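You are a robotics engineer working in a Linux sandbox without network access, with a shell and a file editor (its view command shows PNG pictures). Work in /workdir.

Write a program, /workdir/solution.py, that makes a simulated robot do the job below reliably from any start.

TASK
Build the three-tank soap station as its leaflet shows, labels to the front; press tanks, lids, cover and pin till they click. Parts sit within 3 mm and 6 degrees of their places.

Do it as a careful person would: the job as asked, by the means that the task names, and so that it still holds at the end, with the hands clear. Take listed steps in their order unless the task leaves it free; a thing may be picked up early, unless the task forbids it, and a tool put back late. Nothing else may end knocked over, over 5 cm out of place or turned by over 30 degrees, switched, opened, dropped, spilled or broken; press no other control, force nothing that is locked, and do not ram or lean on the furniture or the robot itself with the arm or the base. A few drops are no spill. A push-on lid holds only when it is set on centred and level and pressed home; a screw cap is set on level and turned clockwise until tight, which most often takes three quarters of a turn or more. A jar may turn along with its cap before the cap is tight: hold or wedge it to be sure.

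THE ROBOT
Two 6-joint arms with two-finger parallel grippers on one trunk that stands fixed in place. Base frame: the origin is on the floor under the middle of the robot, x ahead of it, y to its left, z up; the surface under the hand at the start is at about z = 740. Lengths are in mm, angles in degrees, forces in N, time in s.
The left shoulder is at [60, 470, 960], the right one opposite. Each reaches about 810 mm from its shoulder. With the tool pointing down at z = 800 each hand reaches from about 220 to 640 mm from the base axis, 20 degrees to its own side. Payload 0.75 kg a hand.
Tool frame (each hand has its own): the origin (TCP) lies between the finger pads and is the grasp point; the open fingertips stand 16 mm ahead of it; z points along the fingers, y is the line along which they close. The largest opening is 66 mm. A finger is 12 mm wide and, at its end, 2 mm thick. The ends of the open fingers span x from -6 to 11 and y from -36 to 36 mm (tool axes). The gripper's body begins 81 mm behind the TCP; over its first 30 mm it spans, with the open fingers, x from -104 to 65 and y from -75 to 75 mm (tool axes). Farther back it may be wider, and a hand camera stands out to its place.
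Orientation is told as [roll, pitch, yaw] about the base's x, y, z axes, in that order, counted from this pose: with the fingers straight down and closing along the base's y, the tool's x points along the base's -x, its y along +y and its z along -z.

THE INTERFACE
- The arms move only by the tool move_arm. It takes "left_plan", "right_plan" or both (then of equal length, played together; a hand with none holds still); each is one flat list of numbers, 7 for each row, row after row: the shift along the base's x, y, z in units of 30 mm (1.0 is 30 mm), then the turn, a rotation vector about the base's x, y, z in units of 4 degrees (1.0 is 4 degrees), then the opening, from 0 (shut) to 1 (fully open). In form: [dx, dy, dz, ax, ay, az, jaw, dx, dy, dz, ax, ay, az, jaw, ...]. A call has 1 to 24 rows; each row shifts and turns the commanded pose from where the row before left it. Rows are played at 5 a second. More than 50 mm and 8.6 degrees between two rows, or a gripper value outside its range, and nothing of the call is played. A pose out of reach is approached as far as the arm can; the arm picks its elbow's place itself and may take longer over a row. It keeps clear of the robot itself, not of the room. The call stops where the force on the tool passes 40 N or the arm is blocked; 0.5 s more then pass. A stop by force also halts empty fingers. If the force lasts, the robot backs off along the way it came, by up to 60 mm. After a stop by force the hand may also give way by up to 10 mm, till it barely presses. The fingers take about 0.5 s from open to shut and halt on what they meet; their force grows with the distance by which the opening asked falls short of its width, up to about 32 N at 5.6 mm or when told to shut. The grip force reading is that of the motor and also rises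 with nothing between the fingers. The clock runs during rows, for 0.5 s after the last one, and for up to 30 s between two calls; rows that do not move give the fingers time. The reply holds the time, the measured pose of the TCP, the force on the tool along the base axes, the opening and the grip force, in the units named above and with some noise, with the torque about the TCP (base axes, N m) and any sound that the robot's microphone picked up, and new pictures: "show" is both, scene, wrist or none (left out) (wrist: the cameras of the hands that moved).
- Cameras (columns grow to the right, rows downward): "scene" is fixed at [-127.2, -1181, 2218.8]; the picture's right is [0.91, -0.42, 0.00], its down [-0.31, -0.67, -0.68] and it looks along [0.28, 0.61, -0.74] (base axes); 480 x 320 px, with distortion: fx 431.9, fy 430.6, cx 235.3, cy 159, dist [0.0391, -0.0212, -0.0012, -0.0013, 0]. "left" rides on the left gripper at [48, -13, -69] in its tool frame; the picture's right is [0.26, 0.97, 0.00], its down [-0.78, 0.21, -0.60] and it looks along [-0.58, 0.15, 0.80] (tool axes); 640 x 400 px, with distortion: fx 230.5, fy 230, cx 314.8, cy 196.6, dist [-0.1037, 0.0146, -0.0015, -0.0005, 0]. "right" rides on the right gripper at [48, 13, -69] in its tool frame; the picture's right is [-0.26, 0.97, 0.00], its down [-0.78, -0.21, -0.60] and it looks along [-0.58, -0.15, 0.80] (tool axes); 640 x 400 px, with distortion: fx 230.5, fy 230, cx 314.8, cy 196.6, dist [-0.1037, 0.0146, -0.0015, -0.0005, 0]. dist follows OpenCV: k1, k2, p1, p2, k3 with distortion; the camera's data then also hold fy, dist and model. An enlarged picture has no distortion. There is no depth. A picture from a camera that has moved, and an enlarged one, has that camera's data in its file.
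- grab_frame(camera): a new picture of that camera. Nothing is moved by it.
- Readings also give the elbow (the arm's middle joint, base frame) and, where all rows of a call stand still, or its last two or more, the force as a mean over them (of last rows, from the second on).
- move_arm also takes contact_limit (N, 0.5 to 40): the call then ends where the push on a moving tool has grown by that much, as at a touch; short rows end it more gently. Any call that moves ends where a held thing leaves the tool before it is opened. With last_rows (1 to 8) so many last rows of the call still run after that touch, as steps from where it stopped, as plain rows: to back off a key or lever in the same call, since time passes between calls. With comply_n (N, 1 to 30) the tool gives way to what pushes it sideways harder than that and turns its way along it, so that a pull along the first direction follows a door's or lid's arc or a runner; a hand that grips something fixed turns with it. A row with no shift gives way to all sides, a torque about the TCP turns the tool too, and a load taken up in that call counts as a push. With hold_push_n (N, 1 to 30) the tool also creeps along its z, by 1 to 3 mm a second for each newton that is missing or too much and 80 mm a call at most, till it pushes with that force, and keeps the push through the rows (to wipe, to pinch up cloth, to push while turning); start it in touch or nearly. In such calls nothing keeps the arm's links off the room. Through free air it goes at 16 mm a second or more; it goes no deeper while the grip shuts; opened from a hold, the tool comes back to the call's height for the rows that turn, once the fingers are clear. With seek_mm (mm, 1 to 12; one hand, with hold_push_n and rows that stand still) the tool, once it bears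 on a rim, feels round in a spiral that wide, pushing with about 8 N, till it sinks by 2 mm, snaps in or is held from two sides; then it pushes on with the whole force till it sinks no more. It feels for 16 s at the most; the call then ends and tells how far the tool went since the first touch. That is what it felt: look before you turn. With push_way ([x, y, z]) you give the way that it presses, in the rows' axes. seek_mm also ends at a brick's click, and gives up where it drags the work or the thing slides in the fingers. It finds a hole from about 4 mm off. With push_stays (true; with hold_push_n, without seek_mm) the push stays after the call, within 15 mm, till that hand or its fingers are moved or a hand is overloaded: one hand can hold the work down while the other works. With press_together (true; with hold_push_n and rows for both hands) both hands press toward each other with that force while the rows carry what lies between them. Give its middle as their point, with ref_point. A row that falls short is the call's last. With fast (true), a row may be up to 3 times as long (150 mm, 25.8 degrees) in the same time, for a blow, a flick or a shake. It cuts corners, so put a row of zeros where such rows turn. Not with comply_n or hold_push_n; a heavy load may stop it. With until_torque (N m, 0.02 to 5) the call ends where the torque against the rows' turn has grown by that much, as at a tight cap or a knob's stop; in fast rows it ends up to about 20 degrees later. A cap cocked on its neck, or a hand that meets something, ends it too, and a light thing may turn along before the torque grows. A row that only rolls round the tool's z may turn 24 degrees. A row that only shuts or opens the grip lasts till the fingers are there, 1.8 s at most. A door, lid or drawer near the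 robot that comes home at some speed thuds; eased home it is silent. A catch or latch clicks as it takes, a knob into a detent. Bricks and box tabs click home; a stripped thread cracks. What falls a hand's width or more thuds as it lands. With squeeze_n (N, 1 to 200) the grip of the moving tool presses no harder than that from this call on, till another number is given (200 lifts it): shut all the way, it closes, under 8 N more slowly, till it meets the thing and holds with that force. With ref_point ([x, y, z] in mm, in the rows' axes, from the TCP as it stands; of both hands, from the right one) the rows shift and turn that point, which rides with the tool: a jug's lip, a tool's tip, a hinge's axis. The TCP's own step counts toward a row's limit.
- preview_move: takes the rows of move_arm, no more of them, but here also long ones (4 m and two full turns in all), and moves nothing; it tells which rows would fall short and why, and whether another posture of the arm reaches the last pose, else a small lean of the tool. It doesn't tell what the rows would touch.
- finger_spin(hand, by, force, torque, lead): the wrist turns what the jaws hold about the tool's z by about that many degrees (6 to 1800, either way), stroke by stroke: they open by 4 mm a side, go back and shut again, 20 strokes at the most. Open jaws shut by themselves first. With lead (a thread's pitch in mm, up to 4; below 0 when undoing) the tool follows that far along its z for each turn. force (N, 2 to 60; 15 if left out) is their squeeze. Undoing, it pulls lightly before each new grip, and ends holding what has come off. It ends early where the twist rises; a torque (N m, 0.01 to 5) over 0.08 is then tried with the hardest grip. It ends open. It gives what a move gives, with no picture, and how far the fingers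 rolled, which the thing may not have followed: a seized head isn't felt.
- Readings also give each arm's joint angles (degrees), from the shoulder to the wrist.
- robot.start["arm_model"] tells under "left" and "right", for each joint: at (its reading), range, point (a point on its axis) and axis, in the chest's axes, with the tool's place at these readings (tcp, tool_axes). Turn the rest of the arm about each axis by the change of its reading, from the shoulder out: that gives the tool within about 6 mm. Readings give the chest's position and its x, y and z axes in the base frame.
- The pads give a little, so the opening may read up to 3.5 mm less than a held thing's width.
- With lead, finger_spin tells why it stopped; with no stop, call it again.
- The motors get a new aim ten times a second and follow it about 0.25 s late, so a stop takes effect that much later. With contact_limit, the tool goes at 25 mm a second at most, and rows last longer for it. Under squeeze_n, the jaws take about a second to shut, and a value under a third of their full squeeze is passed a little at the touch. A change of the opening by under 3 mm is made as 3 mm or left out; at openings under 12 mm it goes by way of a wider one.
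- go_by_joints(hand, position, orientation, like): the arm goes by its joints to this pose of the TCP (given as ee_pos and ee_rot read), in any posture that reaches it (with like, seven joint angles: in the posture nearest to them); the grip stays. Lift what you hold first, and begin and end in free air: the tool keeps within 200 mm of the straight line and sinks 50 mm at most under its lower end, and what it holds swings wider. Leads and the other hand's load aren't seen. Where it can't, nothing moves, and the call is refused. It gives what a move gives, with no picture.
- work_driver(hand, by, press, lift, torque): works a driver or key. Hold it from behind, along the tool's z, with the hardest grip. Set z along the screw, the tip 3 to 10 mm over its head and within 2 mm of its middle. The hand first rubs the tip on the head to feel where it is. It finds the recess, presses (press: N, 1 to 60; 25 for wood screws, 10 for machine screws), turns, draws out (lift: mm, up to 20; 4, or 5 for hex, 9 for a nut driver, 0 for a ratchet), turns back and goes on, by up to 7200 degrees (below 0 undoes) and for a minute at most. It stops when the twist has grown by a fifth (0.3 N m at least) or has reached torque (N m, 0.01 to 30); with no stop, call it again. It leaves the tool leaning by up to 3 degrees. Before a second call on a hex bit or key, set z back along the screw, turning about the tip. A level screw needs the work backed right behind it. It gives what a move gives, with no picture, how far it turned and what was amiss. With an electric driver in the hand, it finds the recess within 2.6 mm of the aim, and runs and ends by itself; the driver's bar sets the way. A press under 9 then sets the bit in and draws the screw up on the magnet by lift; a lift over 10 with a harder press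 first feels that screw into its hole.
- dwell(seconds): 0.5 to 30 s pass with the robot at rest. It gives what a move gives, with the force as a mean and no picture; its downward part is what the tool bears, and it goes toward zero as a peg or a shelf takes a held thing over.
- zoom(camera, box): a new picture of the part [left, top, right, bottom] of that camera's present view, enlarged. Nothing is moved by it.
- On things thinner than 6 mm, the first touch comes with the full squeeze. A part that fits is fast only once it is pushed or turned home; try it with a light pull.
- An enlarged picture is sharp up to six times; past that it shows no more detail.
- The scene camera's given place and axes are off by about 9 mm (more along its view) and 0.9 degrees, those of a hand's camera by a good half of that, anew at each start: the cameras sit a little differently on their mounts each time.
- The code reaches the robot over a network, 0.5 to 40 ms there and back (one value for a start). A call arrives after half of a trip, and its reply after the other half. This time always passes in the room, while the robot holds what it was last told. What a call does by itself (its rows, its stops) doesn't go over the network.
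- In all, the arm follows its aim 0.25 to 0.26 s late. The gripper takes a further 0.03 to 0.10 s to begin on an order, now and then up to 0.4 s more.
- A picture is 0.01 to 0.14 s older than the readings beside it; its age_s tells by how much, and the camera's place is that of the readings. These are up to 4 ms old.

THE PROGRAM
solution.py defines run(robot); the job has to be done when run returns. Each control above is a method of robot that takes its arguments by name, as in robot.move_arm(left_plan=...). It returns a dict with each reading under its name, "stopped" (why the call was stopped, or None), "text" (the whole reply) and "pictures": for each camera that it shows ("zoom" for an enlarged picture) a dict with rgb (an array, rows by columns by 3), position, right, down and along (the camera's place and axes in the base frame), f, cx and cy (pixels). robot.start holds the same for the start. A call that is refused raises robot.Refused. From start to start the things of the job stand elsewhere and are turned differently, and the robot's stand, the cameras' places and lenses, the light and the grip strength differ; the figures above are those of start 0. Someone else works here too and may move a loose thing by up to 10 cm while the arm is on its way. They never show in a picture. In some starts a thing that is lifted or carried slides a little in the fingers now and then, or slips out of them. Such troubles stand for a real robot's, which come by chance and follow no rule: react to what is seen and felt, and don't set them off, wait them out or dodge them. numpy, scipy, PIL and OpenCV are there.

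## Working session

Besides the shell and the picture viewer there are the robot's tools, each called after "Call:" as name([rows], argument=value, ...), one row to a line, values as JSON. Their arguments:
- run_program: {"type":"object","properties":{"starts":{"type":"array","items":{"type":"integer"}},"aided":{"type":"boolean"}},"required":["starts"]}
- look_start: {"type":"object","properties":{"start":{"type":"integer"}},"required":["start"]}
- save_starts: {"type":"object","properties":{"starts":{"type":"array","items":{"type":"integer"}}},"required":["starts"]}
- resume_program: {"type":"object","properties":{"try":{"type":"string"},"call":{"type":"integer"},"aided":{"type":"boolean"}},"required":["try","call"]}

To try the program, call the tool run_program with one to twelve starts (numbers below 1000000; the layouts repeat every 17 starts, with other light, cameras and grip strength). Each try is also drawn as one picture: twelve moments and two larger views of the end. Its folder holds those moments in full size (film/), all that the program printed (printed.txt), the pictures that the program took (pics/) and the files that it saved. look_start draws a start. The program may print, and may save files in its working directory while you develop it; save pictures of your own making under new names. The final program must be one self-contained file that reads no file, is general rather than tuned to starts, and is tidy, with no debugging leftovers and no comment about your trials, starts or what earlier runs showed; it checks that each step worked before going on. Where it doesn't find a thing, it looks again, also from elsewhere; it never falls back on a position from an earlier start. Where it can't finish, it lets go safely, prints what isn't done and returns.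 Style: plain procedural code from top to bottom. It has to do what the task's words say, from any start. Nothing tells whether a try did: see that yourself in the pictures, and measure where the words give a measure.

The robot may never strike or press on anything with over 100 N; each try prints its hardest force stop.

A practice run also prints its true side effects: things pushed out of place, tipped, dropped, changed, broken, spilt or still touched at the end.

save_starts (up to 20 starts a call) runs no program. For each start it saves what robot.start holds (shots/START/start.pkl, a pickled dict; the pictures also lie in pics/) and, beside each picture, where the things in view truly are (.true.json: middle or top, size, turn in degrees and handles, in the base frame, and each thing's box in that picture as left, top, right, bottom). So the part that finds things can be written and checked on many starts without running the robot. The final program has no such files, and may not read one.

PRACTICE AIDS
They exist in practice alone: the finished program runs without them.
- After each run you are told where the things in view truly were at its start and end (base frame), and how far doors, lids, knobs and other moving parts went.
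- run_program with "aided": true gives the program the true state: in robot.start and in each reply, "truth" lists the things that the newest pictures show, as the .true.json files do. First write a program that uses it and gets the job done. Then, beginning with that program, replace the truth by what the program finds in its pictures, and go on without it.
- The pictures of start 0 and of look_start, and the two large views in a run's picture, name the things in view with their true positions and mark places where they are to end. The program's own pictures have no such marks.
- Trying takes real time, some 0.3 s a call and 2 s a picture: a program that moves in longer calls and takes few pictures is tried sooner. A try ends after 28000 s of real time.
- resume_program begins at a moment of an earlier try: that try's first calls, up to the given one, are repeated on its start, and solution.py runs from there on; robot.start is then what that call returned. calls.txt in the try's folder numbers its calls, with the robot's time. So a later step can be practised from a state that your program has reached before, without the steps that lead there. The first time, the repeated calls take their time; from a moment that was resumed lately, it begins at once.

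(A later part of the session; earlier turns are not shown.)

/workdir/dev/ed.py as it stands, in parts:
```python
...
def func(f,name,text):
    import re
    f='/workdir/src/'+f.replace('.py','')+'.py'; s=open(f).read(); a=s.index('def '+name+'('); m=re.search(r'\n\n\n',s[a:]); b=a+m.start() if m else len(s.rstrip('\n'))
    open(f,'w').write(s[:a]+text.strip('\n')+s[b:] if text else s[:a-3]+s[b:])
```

```bash
cd /workdir; cat src/70_plan.py
```

```text
# ----------------------------------------------------------------------------
# Choosing hand and grip. Where no one grip suits both the part as it lies and
# its seat, the part is put down on a free spot of the board and taken anew
# ----------------------------------------------------------------------------

BACK_OFF = pose((0, 0, -38))
GAZE = np.array([-0.49, 0, 0.87])        # from the camera to the pads, in the tool's frame
RELAY_COST = 150.0
GRAZE_COST = 200.0
FAIR_CROWDING = 8.0


def jaw_for(width, play=10):
    return min(max(width + play, 13.0), FULL_WIDTH)


def seat_of(cell, part):
    return cell.marks["stand"].T @ part.seat


def way_to_seat(kind):
    """Shifts from the seat, in the stand's axes, that a part passes on its way in."""
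    if kind is PAN:
        return np.array([(-85, 0, 28), (-45, 0, 22), (-28, 0, 3), (0, 0, 1.0)])
    return np.array([(-35 if kind is PIN else -58, 0, kind.depth + 16), (0, 0, kind.depth + 8), (0, 0, 0.0)])


def way_to_rest(kind):
    return np.array([(0, 0, {PUMP.name: 42, PAN.name: 40}.get(kind.name, 28)), (0, 0, 0.0)])


def way_from(cell, part):
    """Shifts that a part passes as it is taken up, the last first: a pan in the stand is drawn out."""
    if part.kind is PAN and gap(part.T, seat_of(cell, part))[0] < 45:
        return (way_to_seat(PAN) - EZ) @ part.T[:3, :3].T
    return way_to_rest(part.kind)


def passes(tools, way):
    """The tool's poses on the way of a part, and backed off from its end."""
    return np.stack([shifted(tools, shift) for shift in way] + [tools @ BACK_OFF])


def posture_cost(arm, tools, way):
    """How awkward the postures are for these tool poses; infinite where they are out of reach."""
    cost = np.full(tools.shape[:-2], np.inf)
    wrist = tools[..., :3, 3] - HAND * tools[..., :3, 2]
    near = (np.linalg.norm(wrist - arm.shoulder, axis=-1) < 612) & (wrist[..., 2] > TABLE_Z + 45)
    joints = joints_for(arm, passes(tools[near], way))
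    room, swing = joint_room(joints).min(0), np.ptp(joints, axis=0).max(-1)
    stretch = np.sum(np.maximum([50, 34] - joints[..., [2, 4]].min(0), 0) ** 2, -1)
    cost[near] = np.where((room > 1.5) & (swing < 45), 60 / (np.maximum(room, 0) + 1) + 0.3 * stretch + 0.2 * swing, np.inf)
    return cost


def crowding(cell, arm, part, tool, width, way):
    """The cost of the hand's nearness to other things on that way, and the jaw to use.
    It is infinite at a touch, save that the fingers may graze table or board at a high cost."""
    poses = passes(tool, way)
    poses = np.concatenate([poses, stepped(poses[:-1], step_between(poses[:-1], poses[1:]) / 2)])
    joints, obstacles, shut = joints_for(arm, poses), obstacles_of(cell, part), np.inf
    for play, extra in ((10, 0), (5, 60)):
        jaw = jaw_for(width, play)
        free = arm_clearance(arm, joints, obstacles, jaw).min()
        if free > -5 and shut == np.inf:
            shut = arm_clearance(arm, joints, obstacles, max(width - 1, 0)).min()
        free = min(free, shut)
        if free >= 0.8:
            return extra + 50 / (free + 0.5), jaw
        if free < -5:
            break
    loose = [thing for thing in obstacles if thing[0] is not ROOM and thing[0] is not BOARD]
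    grazes = free > -2.3 and all(arm_clearance(arm, joints, loose, w).min() > 0.8 for w in (jaw, max(width - 1, 0)))
    return GRAZE_COST + 100 * (0.8 - free) if grazes else np.inf, jaw


def room_map(cell, part):
    """For the board in cells of 3 mm, how far the nearest other thing is."""
    free, back = np.ones((320, 140), np.uint8), inv(cell.marks["board"].T)
    for shape, T in [(HOLDERS, cell.marks["board"].T)] + things_in_sight(cell, part, cell.marks["board"]):
        for piece in shape.solids:
            cells = apply(back @ T, piece.points)[:, :2] / 3 + [75, 160]
            cv2.fillConvexPoly(free, cv2.convexHull(np.round(cells).astype(np.int32)), 0)
    return 3 * cv2.distanceTransform(free, cv2.DIST_L2, 5)


def relay_poses(cell, part, each=7, taboo=()):
    """Roomy places on the board to put a part down, in each of its steady poses and turned every way,
    and the risk that it topples there."""
    room, board, poses = room_map(cell, part), cell.marks["board"].T, []
    grid = np.array([(x, y, 0) for x in range(-168, 120, 9) for y in range(-390, 391, 9)], float)
    for middle, radius in taboo:
        grid = grid[np.linalg.norm((apply(board, grid) - middle)[:, :2], axis=1) > radius]
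    remote = 0.08 * np.abs(apply(board, grid)[:, 1]) + 0.15 * np.maximum(grid[:, 0] + 60, 0)
    for rest, risk in part.kind.steady.items():
        for T in pose(R=turn(EZ, np.arange(0, 360, 20))) @ part.kind.rests[rest]:
            points = apply(T, part.kind.points)[:, :2]
            cells = np.unique(np.round(points / 9) * 3, axis=0) + grid[:, None, :2] / 3 + [75, 160]
            free = room[np.clip(cells[..., 1], 0, 319).astype(int), np.clip(cells[..., 0], 0, 139).astype(int)].min(1)
            borne = np.all((grid[:, :2] + 0.6 * points.min(0) - 12 > BOARD.low[:2])
                           & (grid[:, :2] + 0.6 * points.max(0) + 12 < BOARD.high[:2]), 1)
            worth = np.where(borne & (free > 8), np.minimum(free, 45) - remote, -np.inf)
            for _ in range(each):
                if np.isfinite(worth.max(initial=-np.inf)):
                    spot = grid[worth.argmax()]
                    poses.append((board @ shifted(T, spot), risk))
                    worth[np.linalg.norm(grid - spot, axis=1) < 45] = -np.inf
    return poses


def cheapest_chain(costs):
    """Stops and holds from the first stop to the second, by what each hold costs at each stop."""
    reach, came, best, chain = np.full(len(costs), np.inf), [], np.inf, None
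    reach[0] = 0
    for moves in range(1, 5):
        taken = reach[:, None] + costs
        total = taken.min(0) + costs
        came.append((taken.argmin(0), total.argmin(1)))
        reach = total.min(1) + RELAY_COST
        if reach[1] < best:
            best, chain, stop = reach[1], [], 1
            for source, hold in came[::-1]:
                chain.insert(0, (source[hold[stop]], stop, hold[stop]))
                stop = chain[0][0]
        reach[:2] = np.inf
    return chain


def cheapest_way_out(costs):
    """One hold from the first stop to any stop past the second."""
    total = costs[0] + costs[2:]
    if np.isfinite(total).any():
        stop, hold = np.unravel_index(total.argmin(), total.shape)
        return [(0, stop + 2, hold)]
    return None


def view_cost(cell, arm, tools):
    """How poorly the camera sees the stand from these tool poses."""
    stand = cell.marks["stand"]
    local = apply(inv(tools @ arm.camera), apply(stand.T, STAND.points[::25]))
    share = np.all(np.abs(local[..., :2]) < local[..., 2:] * [1.3, 0.8], -1).mean(-1)
    return 1000 * np.maximum(0.25 - share, 0)


def hold_costs(cell, part, tools, ways):
    """What it costs to hold the part at each stop, turned each way, by each hand and grip."""
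    grips = part.kind.grips
    costs = np.stack([np.concatenate([posture_cost(arm, tools[stops], way) for stops, way in
                                      zip((slice(0, 1), slice(1, 2), slice(2, None)), ways)]) for arm in cell.arms], 2)
    for g, width in enumerate(grips.width):
        points, slack = hand_points(0, jaw_for(width))
        free = (tools[2:, :, g, 2, :3] @ points.T - slack).min(-1) + tools[2:, :, g, 2, 3] - BOARD_Z
        costs[2:, :, :, g] += np.where(free > 0.8, 20 / (np.abs(free) + 0.5), np.inf)[..., None]
    for hand, arm in enumerate(cell.arms):
        costs[1, :, hand] += view_cost(cell, arm, shifted(tools[1], ways[1][0]))
    upward = 1 + tools[..., 2, :3] @ GAZE
    upward[1] *= 2.25
    costs += 20 * upward[:, :, None]
    for hand, grip, stop, penalty in part.shunned:
        costs[stop, :, hand] += penalty * np.exp(-(gap(grips.T, grip)[1] / 25) ** 2)
    return costs + grips.cost + FAIR_CROWDING


def search_moves(cell, part, relays, choose):
    """The best moves over these relay poses, each with its hand, grip and end. Crowding is checked as needed."""
    kind, grips = part.kind, part.kind.grips
    stops = np.array([part.T, seat_of(cell, part), *(T for T, _ in relays)])
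    ways = [way_from(cell, part), way_to_seat(kind) @ stops[1, :3, :3].T] + [way_to_rest(kind)] * len(relays)
    tools = (stops[:, None] @ kind.turns)[:, :, None] @ grips.T
    costs, checked = hold_costs(cell, part, tools, ways), set()
    costs[2:] += np.reshape([risk / 2 for _, risk in relays], (-1, 1, 1, 1))
    least = costs.min(1)
    while len(checked) < 3000 and (chain := choose(least.reshape(len(stops), -1))):
        moves, holds = [], []
        for start, end, hold in chain:
            hand, g = divmod(hold, len(grips.T))
            first, last = (costs[stop, :, hand, g].argmin() for stop in (start, end))
            holds += [(start, first, hand, g), (end, last, hand, g)]
            moves.append(Record(arm=cell.arms[hand], grip=grips.T[g], width=grips.width[g], final=end == 1,
                                twist=kind.turns[first], end=stops[end] @ kind.turns[last]))
        for stop, twist, hand, g in sorted(set(holds) - checked):
            checked.add((stop, twist, hand, g))
            cost, _ = crowding(cell, cell.arms[hand], part, tools[stop, twist, g], grips.width[g], ways[stop])
            allowed = cost < GRAZE_COST or (stop == 0 and len(relays) > 0)
            costs[stop, twist, hand, g] += cost - FAIR_CROWDING if allowed else np.inf
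            least[stop, hand, g] = costs[stop, :, hand, g].min()
            if cost > FAIR_CROWDING + 1 + len(checked) / 15:
                break
        else:
            return moves
    return None


def plan_moves(cell, part):
    return (search_moves(cell, part, [], cheapest_chain)
            or search_moves(cell, part, relay_poses(cell, part), cheapest_chain))


def loose_near(cell, part, places):
    """The other loose parts, the nearest to any of the places first."""
    loose = [other for other in cell.parts if other is not part and other.T is not None and not other.fitted]
    return sorted(loose, key=lambda other: np.linalg.norm(apply(other.T, other.shape.centre) - places[:, None], axis=-1).min())


def plan_removal(cell, other, places, margin):
    """A move that puts a part down that far from the places."""
    taboo = [(place, other.shape.radius + margin) for place in places]
    moves = search_moves(cell, other, relay_poses(cell, other, 7, taboo), cheapest_way_out)
    return moves and (other, moves[0])


def plan_clearing(cell, part):
    """A loose part that keeps this one from being taken or seated, and a move that puts it out of the way."""
    front = shifted(seat_of(cell, part), way_to_seat(part.kind)[0])
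    ends, rest = apply(np.array([part.T, front]), part.shape.centre), list(cell.parts)
    for other in loose_near(cell, part, ends)[:7]:
        rest = [one for one in rest if one is not other]
        if moves := plan_moves(Record(**{**vars(cell), "parts": rest}), part):
            stops = [*ends, *(apply(move.end, part.shape.centre) for move in moves)]
            if removal := plan_removal(cell, other, stops, part.shape.radius + 25):
                return removal
            rest.append(other)
    return None


def plan_thinning(cell, part):
    """A move that takes a near neighbour well away from the part, to leave room for a push."""
    middle = apply(part.T, part.shape.centre)[None]
    for other in loose_near(cell, part, middle)[:3]:
        near = np.linalg.norm(apply(other.T, other.shape.centre) - middle) < other.shape.radius + part.shape.radius + 60
        if near and (removal := plan_removal(cell, other, middle, part.shape.radius + 90)):
            return removal
    return None


def easiest_grip(cell, part, T):
    """The least cost at which a hand could take the part, if it lay so."""
    grips, way, best = part.kind.grips, way_to_rest(part.kind), np.inf
    for arm in cell.arms:
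        costs = posture_cost(arm, T @ grips.T, way) + grips.cost + 30 * (1 + (T @ grips.T)[:, 2, 2])
        for g in np.argsort(costs)[:40]:
            if costs[g] < best:
                best = min(best, costs[g] + crowding(cell, arm, part, T @ grips.T[g], grips.width[g], way)[0])
    return best


def fingertip_poses(point):
    """Tool poses from all round that have the lower corner of the shut fingertips at a point."""
    ways = sphere_directions(160)
    R = (frames_along(-ways[ways[:, 2] > 0.55])[:, None] @ turn(EZ, np.arange(0, 360, 30))).reshape(-1, 3, 3)
    tips = np.array([(-2, 0, 16), (8.1, 0, 16)]) @ R.transpose(0, 2, 1)
    lower = 0.5 + np.clip((tips[:, 0, 2] - tips[:, 1, 2]) / 3, -0.5, 0.5)[:, None]
    return pose(point - (1 - lower) * tips[:, 0] - lower * tips[:, 1], R)


def best_hand(cell, part, tools, way):
    """The arm and the one of these tool poses that go the way most easily with shut fingers, if any does."""
    best, choice = np.inf, None
    for arm in cell.arms:
        swing = np.abs(joints_for(arm, tools) - arm.joints).sum(1)
        costs = posture_cost(arm, tools, way) + 60 * (1 + tools[:, 2, 2]) + 0.05 * swing
        for i in np.argsort(costs)[:90]:
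            if costs[i] < best:
                extra = crowding(cell, arm, part, tools[i], 0, way)[0]
                if extra < GRAZE_COST and costs[i] + extra < best:
                    best, choice = costs[i] + extra, (arm, tools[i])
    return choice


def pushing_poses(part, way):
    """Tool poses that have the shut fingers just short of a part, low down and in line with its middle."""
    middle, foot = apply(part.T, part.shape.centre), apply(part.T, part.shape.corners)[:, 2].min()
    steps, tools = np.outer(np.arange(part.shape.radius + 36, 0, -1.5), -way), []
    for tool in fingertip_poses(np.r_[middle[:2], 0.7 * foot + 0.3 * middle[2] + 2]):
        free = clearance(apply(tool, hand_points(0, 0)[0][::2]) + steps[:, None], 0.0, [(part.shape, part.T)], 5.0)
        if free[0] > 3 > free.min():
            tools.append(shifted(tool, steps[np.argmax(free < 3) - 1]))
    return np.array(tools).reshape(-1, 4, 4)


def plan_nudge(cell, part):
    """A free shift along the ground after which the part is easier to take, with a hand to push it so."""
    now, offers = easiest_grip(cell, part, part.T), []
    points, obstacles = apply(shifted(part.T, 2 * EZ), part.kind.points), obstacles_of(cell, part)
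    for length, angle in itertools.product((12, 24, 45), range(0, 360, 30)):
        shift = turn(EZ, angle) @ EX * length
        free = clearance(points + np.linspace(0 * shift, shift, 6)[:, None], 0.0, obstacles)
        x, y, _ = apply(inv(cell.marks["board"].T) @ shifted(part.T, shift), part.shape.centre)
        if x > TABLE_FRONT + 20 and abs(y) < 540 and free.min() > min(free[0], 1) - 0.5:
            offers.append((easiest_grip(cell, part, shifted(part.T, shift)) + 0.3 * length, shift))
    for cost, shift in sorted(offers, key=lambda offer: offer[0]):
        stroke = shift + 4 * unit(shift)
        way = np.array([40 * EZ, 0 * EZ, stroke])
        if cost < 0.7 * now and (choice := best_hand(cell, part, pushing_poses(part, unit(shift)), way)):
            return *choice, stroke
    return None
```

```bash
cd /workdir; cat dev/presses.py; python3 dev/presses.py runs/034_start38 runs/034_start41 | cut -c1-200 | head -70
```

```text
import re,sys,glob
for f in sys.argv[1:]:
    out=[]; cur=None
    for l in open(f+'/log.txt'):
        w=l.replace('[',' ').replace(']',' ').split()
        if len(w)<2: continue
        if w[1]=='CHECKPOINT': cur=[' '.join(w[2:])]; out.append(cur)
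        elif cur is None: continue
        elif w[1]=='above': cur.append('|')
        elif w[1]=='push': cur.append('%s:%.0f'%(w[2].rstrip('0').rstrip('.') if '.' in w[2] else w[2],-float(w[5])))
        elif w[1]=='HEARD' and 'snap' in l: cur.append('SNAP')
        elif w[1]=='seat': cur.append('seat')
    print(f)
    for c in out:
        if any(k in c[0] for k in ('tank','lid','cover','pin')) and '|' in c: print('  ',c[0][:8],' '.join(c[c.index('|'):]))
runs/034_start38
   soap tan | 1.5:-1 1:1 2:1 5:1 10:1 15:0 20:0 SNAP 24:-1 seat
   lotion t | 1.5:-2 2:1 5:1 10:1 15:1 20:1 SNAP 24:-0 seat
   gel tank | 1.5:-3 2:0 5:0 10:0 15:-0 SNAP 20:-1 seat
   soap lid | 1.5:0 2:0 5:0 10:-0 15:-0 20:-0 SNAP 24:-1 1:1 5:2 10:2 15:2 20:2 24:2 27:2 30:2 seat
   lotion l | 1.5:1 2:1 5:1 10:1 15:1 SNAP 20:-0 1:0 5:2 10:2 15:2 20:2 24:2 seat
   gel lid | 1.5:0 2:0 5:0 SNAP 10:-1 15:-1 1:1 5:2 10:2 15:2 20:2 24:2 27:2 30:2 seat
   top cove | 1.5:-1 2:2 5:2 10:2 15:2 SNAP 20:1 1:2 5:2 10:2 15:2 20:2 24:2 seat
   lock pin | 1.5:4 4:3 2:6 5:2 10:0 SNAP 15:-2 seat
runs/034_start41
   soap tan | 1.5:-2 2:1 5:2 10:1 15:1 SNAP 20:-1 seat
   lotion t | 1.5:0 1:-1 2:1 5:1 10:1 SNAP 15:0 seat
   gel tank | 1.5:-1 1:-1 2:1 5:1 10:1 15:0 SNAP 20:-1 seat
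   soap lid | 1.5:3 2:2 5:-0 10:-0 15:-1 SNAP 20:-2 1:0 5:2 10:2 15:2 20:2 24:2 27:2 30:2
   lotion l | 1.5:1 2:2 5:1 10:1 SNAP 15:0 1:0 5:2 10:2 15:2 20:2 24:2 27:2 seat
   gel lid | 1.5:1 2:1 5:1 10:0 SNAP 15:-0 1:0 5:2 10:2 15:2 20:2 24:2 27:2 30:2 seat
   top cove | 1.5:-2 2:2 5:2 SNAP 10:1 15:1 1:2 5:2 10:2 15:2 20:2 24:2 27:2 seat
   lock pin | 1.5:7 4:7 | 1.5:5 4:3 2:6 5:2 10:0 SNAP 15:-2 seat
```

```bash
cd /workdir; grep -h "HEARD" runs/034_start*/log.txt runs/033_start*/log.txt | cut -d' ' -f2- | sed 's/[0-9.]\+/N/g' | sort | uniq -c | sort -rn | cut -c1-260 | head -20; echo; for r in runs/034_start38 runs/034_start41 runs/034_start43; do echo $r; grep -n -B3 -A2 "pop" $r/log.txt | grep -v "lag\|drive" | cut -c1-170 | head -24; done
```

```text
     85 HEARD ['heard: snap'] None
     33 HEARD ['heard: snap', 'stops so far: N, the hardest at N N'] None
      9 HEARD ['stops so far: N, the hardest at N N', 'stopped in row N (right hand): the force on the tool passed its limit at N N (the readings are from after the stop); the commanded pose is now the measured one'] stopped in row N (right hand): the force on
      6 HEARD ['heard: pop'] None
      4 HEARD ['heard: pop', 'stops so far: N, the hardest at N N'] None
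      2 HEARD ['stops so far: N, the hardest at N N', 'stopped in row N (left hand): the force on the tool passed its limit at N N (the readings are from after the stop); the commanded pose is now the measured one'] stopped in row N (left hand): the force on t
      1 HEARD ['stopped in row N (right hand): the held thing left the tool; the commanded pose is now the measured one'] stopped in row N (right hand): the held thing left the tool; the commanded pose is now the measured one
      1 HEARD ['heard: snap, snap'] None
      1 HEARD ['heard: snap, snap', 'stops so far: N, the hardest at N N'] None

runs/034_start38
runs/034_start41
runs/034_start43
```

```bash
cd /workdir; cp -r src src_bak_034; cat > dev/build.py <<'E'
import glob,sys,re
src=''.join(open(f).read() for f in sorted(glob.glob('/workdir/src/*.py')))
if len(sys.argv)>1: src+='\n\nimport pickle\nRESUME=None;LAST=99\nnp.set_printoptions(precision=1,suppress=True,linewidth=170)\n'+'\n'.join(f if '=' in f else open(f).read() for f in sys.argv[1:])
else: src=''.join(l for l in src.splitlines(True) if not re.match(r'\s*(note\(|note_truth\(|checkpoint\(|if "heard" in reply)',l))
open('/workdir/solution.py','w').write(src); compile(src,'s','exec'); print(len(src.splitlines()),'lines')
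E
cat > dev/lint.py <<'E'
import ast,re,builtins,collections
src=open('/workdir/solution.py').read(); tree=ast.parse(src)
loads=collections.Counter(n.id for n in ast.walk(tree) if isinstance(n,ast.Name) and isinstance(n.ctx,ast.Load))
attrs=collections.Counter(n.attr for n in ast.walk(tree) if isinstance(n,ast.Attribute) and isinstance(n.ctx,ast.Load))
top=set()
for n in tree.body:
    names=[]
    if isinstance(n,(ast.FunctionDef,ast.ClassDef)): names=[n.name]
    elif isinstance(n,ast.Assign): names=[x.id for t in n.targets for x in ast.walk(t) if isinstance(x,ast.Name)]
    elif isinstance(n,(ast.Import,ast.ImportFrom)): names=[a.asname or a.name for a in n.names]
    for k in names:
        if k in top: print('twice',k)
        top.add(k)
        if not loads[k] and k!='run': print('unused top',k,n.lineno)
for f in ast.walk(tree):
    if isinstance(f,ast.FunctionDef):
        st={n.id for n in ast.walk(f) if isinstance(n,ast.Name) and isinstance(n.ctx,ast.Store)}
        ar={a.arg for g in ast.walk(f) if isinstance(g,(ast.FunctionDef,ast.Lambda)) for a in g.args.args+([g.args.vararg] if g.args.vararg else [])}
        ld={n.id for n in ast.walk(f) if isinstance(n,ast.Name) and isinstance(n.ctx,ast.Load)}
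        for k in (st|ar)-ld-{'_'}: print('unused local',f.name,k)
        if f in tree.body:
            inner={g.name for g in ast.walk(f) if isinstance(g,ast.FunctionDef)}|{h.name for h in ast.walk(f) if isinstance(h,ast.ExceptHandler)}
            for k in ld-st-ar-top-inner-set(dir(builtins)): print('undefined',f.name,k)
            for k in (st|ar)&top: print('shadows',f.name,k)
for n in ast.walk(tree):
    if isinstance(n,ast.Call) and getattr(n.func,'id','')=='Record':
        for k in n.keywords:
            if k.arg and not attrs[k.arg]: print('unused field',k.arg,n.lineno)
# default parameters never given
defs={f.name:f for f in tree.body if isinstance(f,ast.FunctionDef)}
given=collections.defaultdict(set); omitted=collections.defaultdict(set)
for n in ast.walk(tree):
    if isinstance(n,ast.Call) and getattr(n.func,'id','') in defs:
        f=defs[n.func.id]; a=[x.arg for x in f.args.args]
        g=set(a if any(isinstance(x,ast.Starred) for x in n.args) else a[:len(n.args)])|{k.arg for k in n.keywords}
        given[f.name]|=g; omitted[f.name]|=set(a)-g
for k,f in defs.items():
    a=[x.arg for x in f.args.args]
    for p in a[len(a)-len(f.args.defaults):]:
        if p not in given[k]: print('default never overridden',k,p)
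        if p not in omitted[k]: print('default never used',k,p)
for i,l in enumerate(src.splitlines(),1):
    if len(l)>120: print('long',i,len(l),l.strip()[:70])
E
python3 dev/build.py; python3 dev/lint.py
```

```text
2462 lines
unused top least_squares 8
shadows ray_hits leave
shadows learn_lag travel
unused local cheapest_chain moves
unused field source 161
default never used halved times
default never used visible_edges others
default never overridden edge_candidates count
default never used fit_pose colour
default never used fit_pose others
default never used fit_pose reaches
default never used edge_maps colour
default never used score_steps colour
default never used search_pose colour
default never used search_pose others
default never used search_pose tries
default never used search_pose samples
default never overridden joint_path speed
default never used line_path step
default never overridden close_up narrowest
default never used look_from but
long 250 123 floor = solid([(x, y * side, z) for x, y in ((-36, 92.5), (31, 92.5), 
long 260 125 tongue = solid([(x, y * side, z) for y, z in ((15, 28), (15, 15.8), (1
long 511 122 total = total + np.array([cv2.remap(g, at, None, cv2.INTER_LINEAR).res
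long 527 128 offset = np.arange(1 - reach, reach) + np.clip(0.5 * (left - right) / 
long 637 122 scores = [score_steps(visible_edges(shape, guess, view, others), guess
long 687 125 return Record(hand=hand, side=side, shoulder=shoulder, joints=joints, 
long 763 128 rows = np.c_[step_between(poses[:-1], poses[1:]) / [30, 30, 30, 4, 4, 
long 780 121 aims.append(joints + np.sum(arm.lag * lag_terms(arm, joints), 1) + (0 
long 932 126 fit = max((fit_pose(shape, guess, [bare], prior, None, (), (7, 5, 4), 
long 966 125 LEAFLET = make_shape([solid([(x, y, z) for x, z in ((0, -10), (100, 29
long 1108 122 held = [] if arm.held is None or any(arm.held is b for b in but) else 
long 1163 149 [((-3, 0, 30), EY, 44, 0), ((-5, 0, 22), EY, 44, 2), ((-5, 0, 12), EY,
long 1166 125 ((-5, 0, 18), EZ, 36, 15), ((-5, 12, 18), EZ, 36, 20), ((-5, -12, 18),
long 1169 122 ((0, 0, 20), EX, 46, 12), ((0, 0, 20), EY, 52, 12), ((14, 0, 92), EY, 
long 1171 135 ((0, -16, 92), EX, 46, 30), ((0, 16, 92), EX, 46, 30), ((-21.85, 0, 89
long 1172 131 + [((-21.85, y, 92.5), EX, 2.3, 35) for y in (-10, 0, 10)] + [((4, y, 
long 1214 122 GROUND = np.stack(np.meshgrid(np.arange(-230, 215, 4.0), np.arange(-56
long 1221 133 marks={name: Record(shape=shape, outline=shape, T=middle) for name, sh
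long 1263 123 if not look_from(cell, arm, apply(stand.T, (0, 0, 80)), (toward, 0.4 *
long 1348 128 places += [(apply(cell.marks["board"].T, spot), 16 * patch.sum()) for 
long 1489 122 offers.append((fits[key].rank / np.sqrt(fits[key].count) - 0.5 * misse
long 1599 126 steep = [(place, side + EZ, 165 + 0.6 * part.shape.radius) for side in
long 1679 124 cost[near] = np.where((room > 1.5) & (swing < 45), 60 / (np.maximum(ro
long 1830 127 return sorted(loose, key=lambda other: np.linalg.norm(apply(other.T, o
long 1953 122 doubts = [spread @ covariance(*doubt) @ spread.T for doubt in ((1.3, 0
long 1960 131 by_light = [fit_pose(part.shape, fit.matched, views, np.linalg.inv(dou
long 2028 125 free = min(arm_clearance(arm, joints, obstacles_of(cell), jaw).min() f
long 2123 127 for x, y in ((0, 0), (0, 0), (0.9, 0), (-0.9, 0), (0, 1.2), (0, -1.2),
long 2269 124 things_in_sight(cell, part), 2) for T in (left, nearest_seat(part, lef
```

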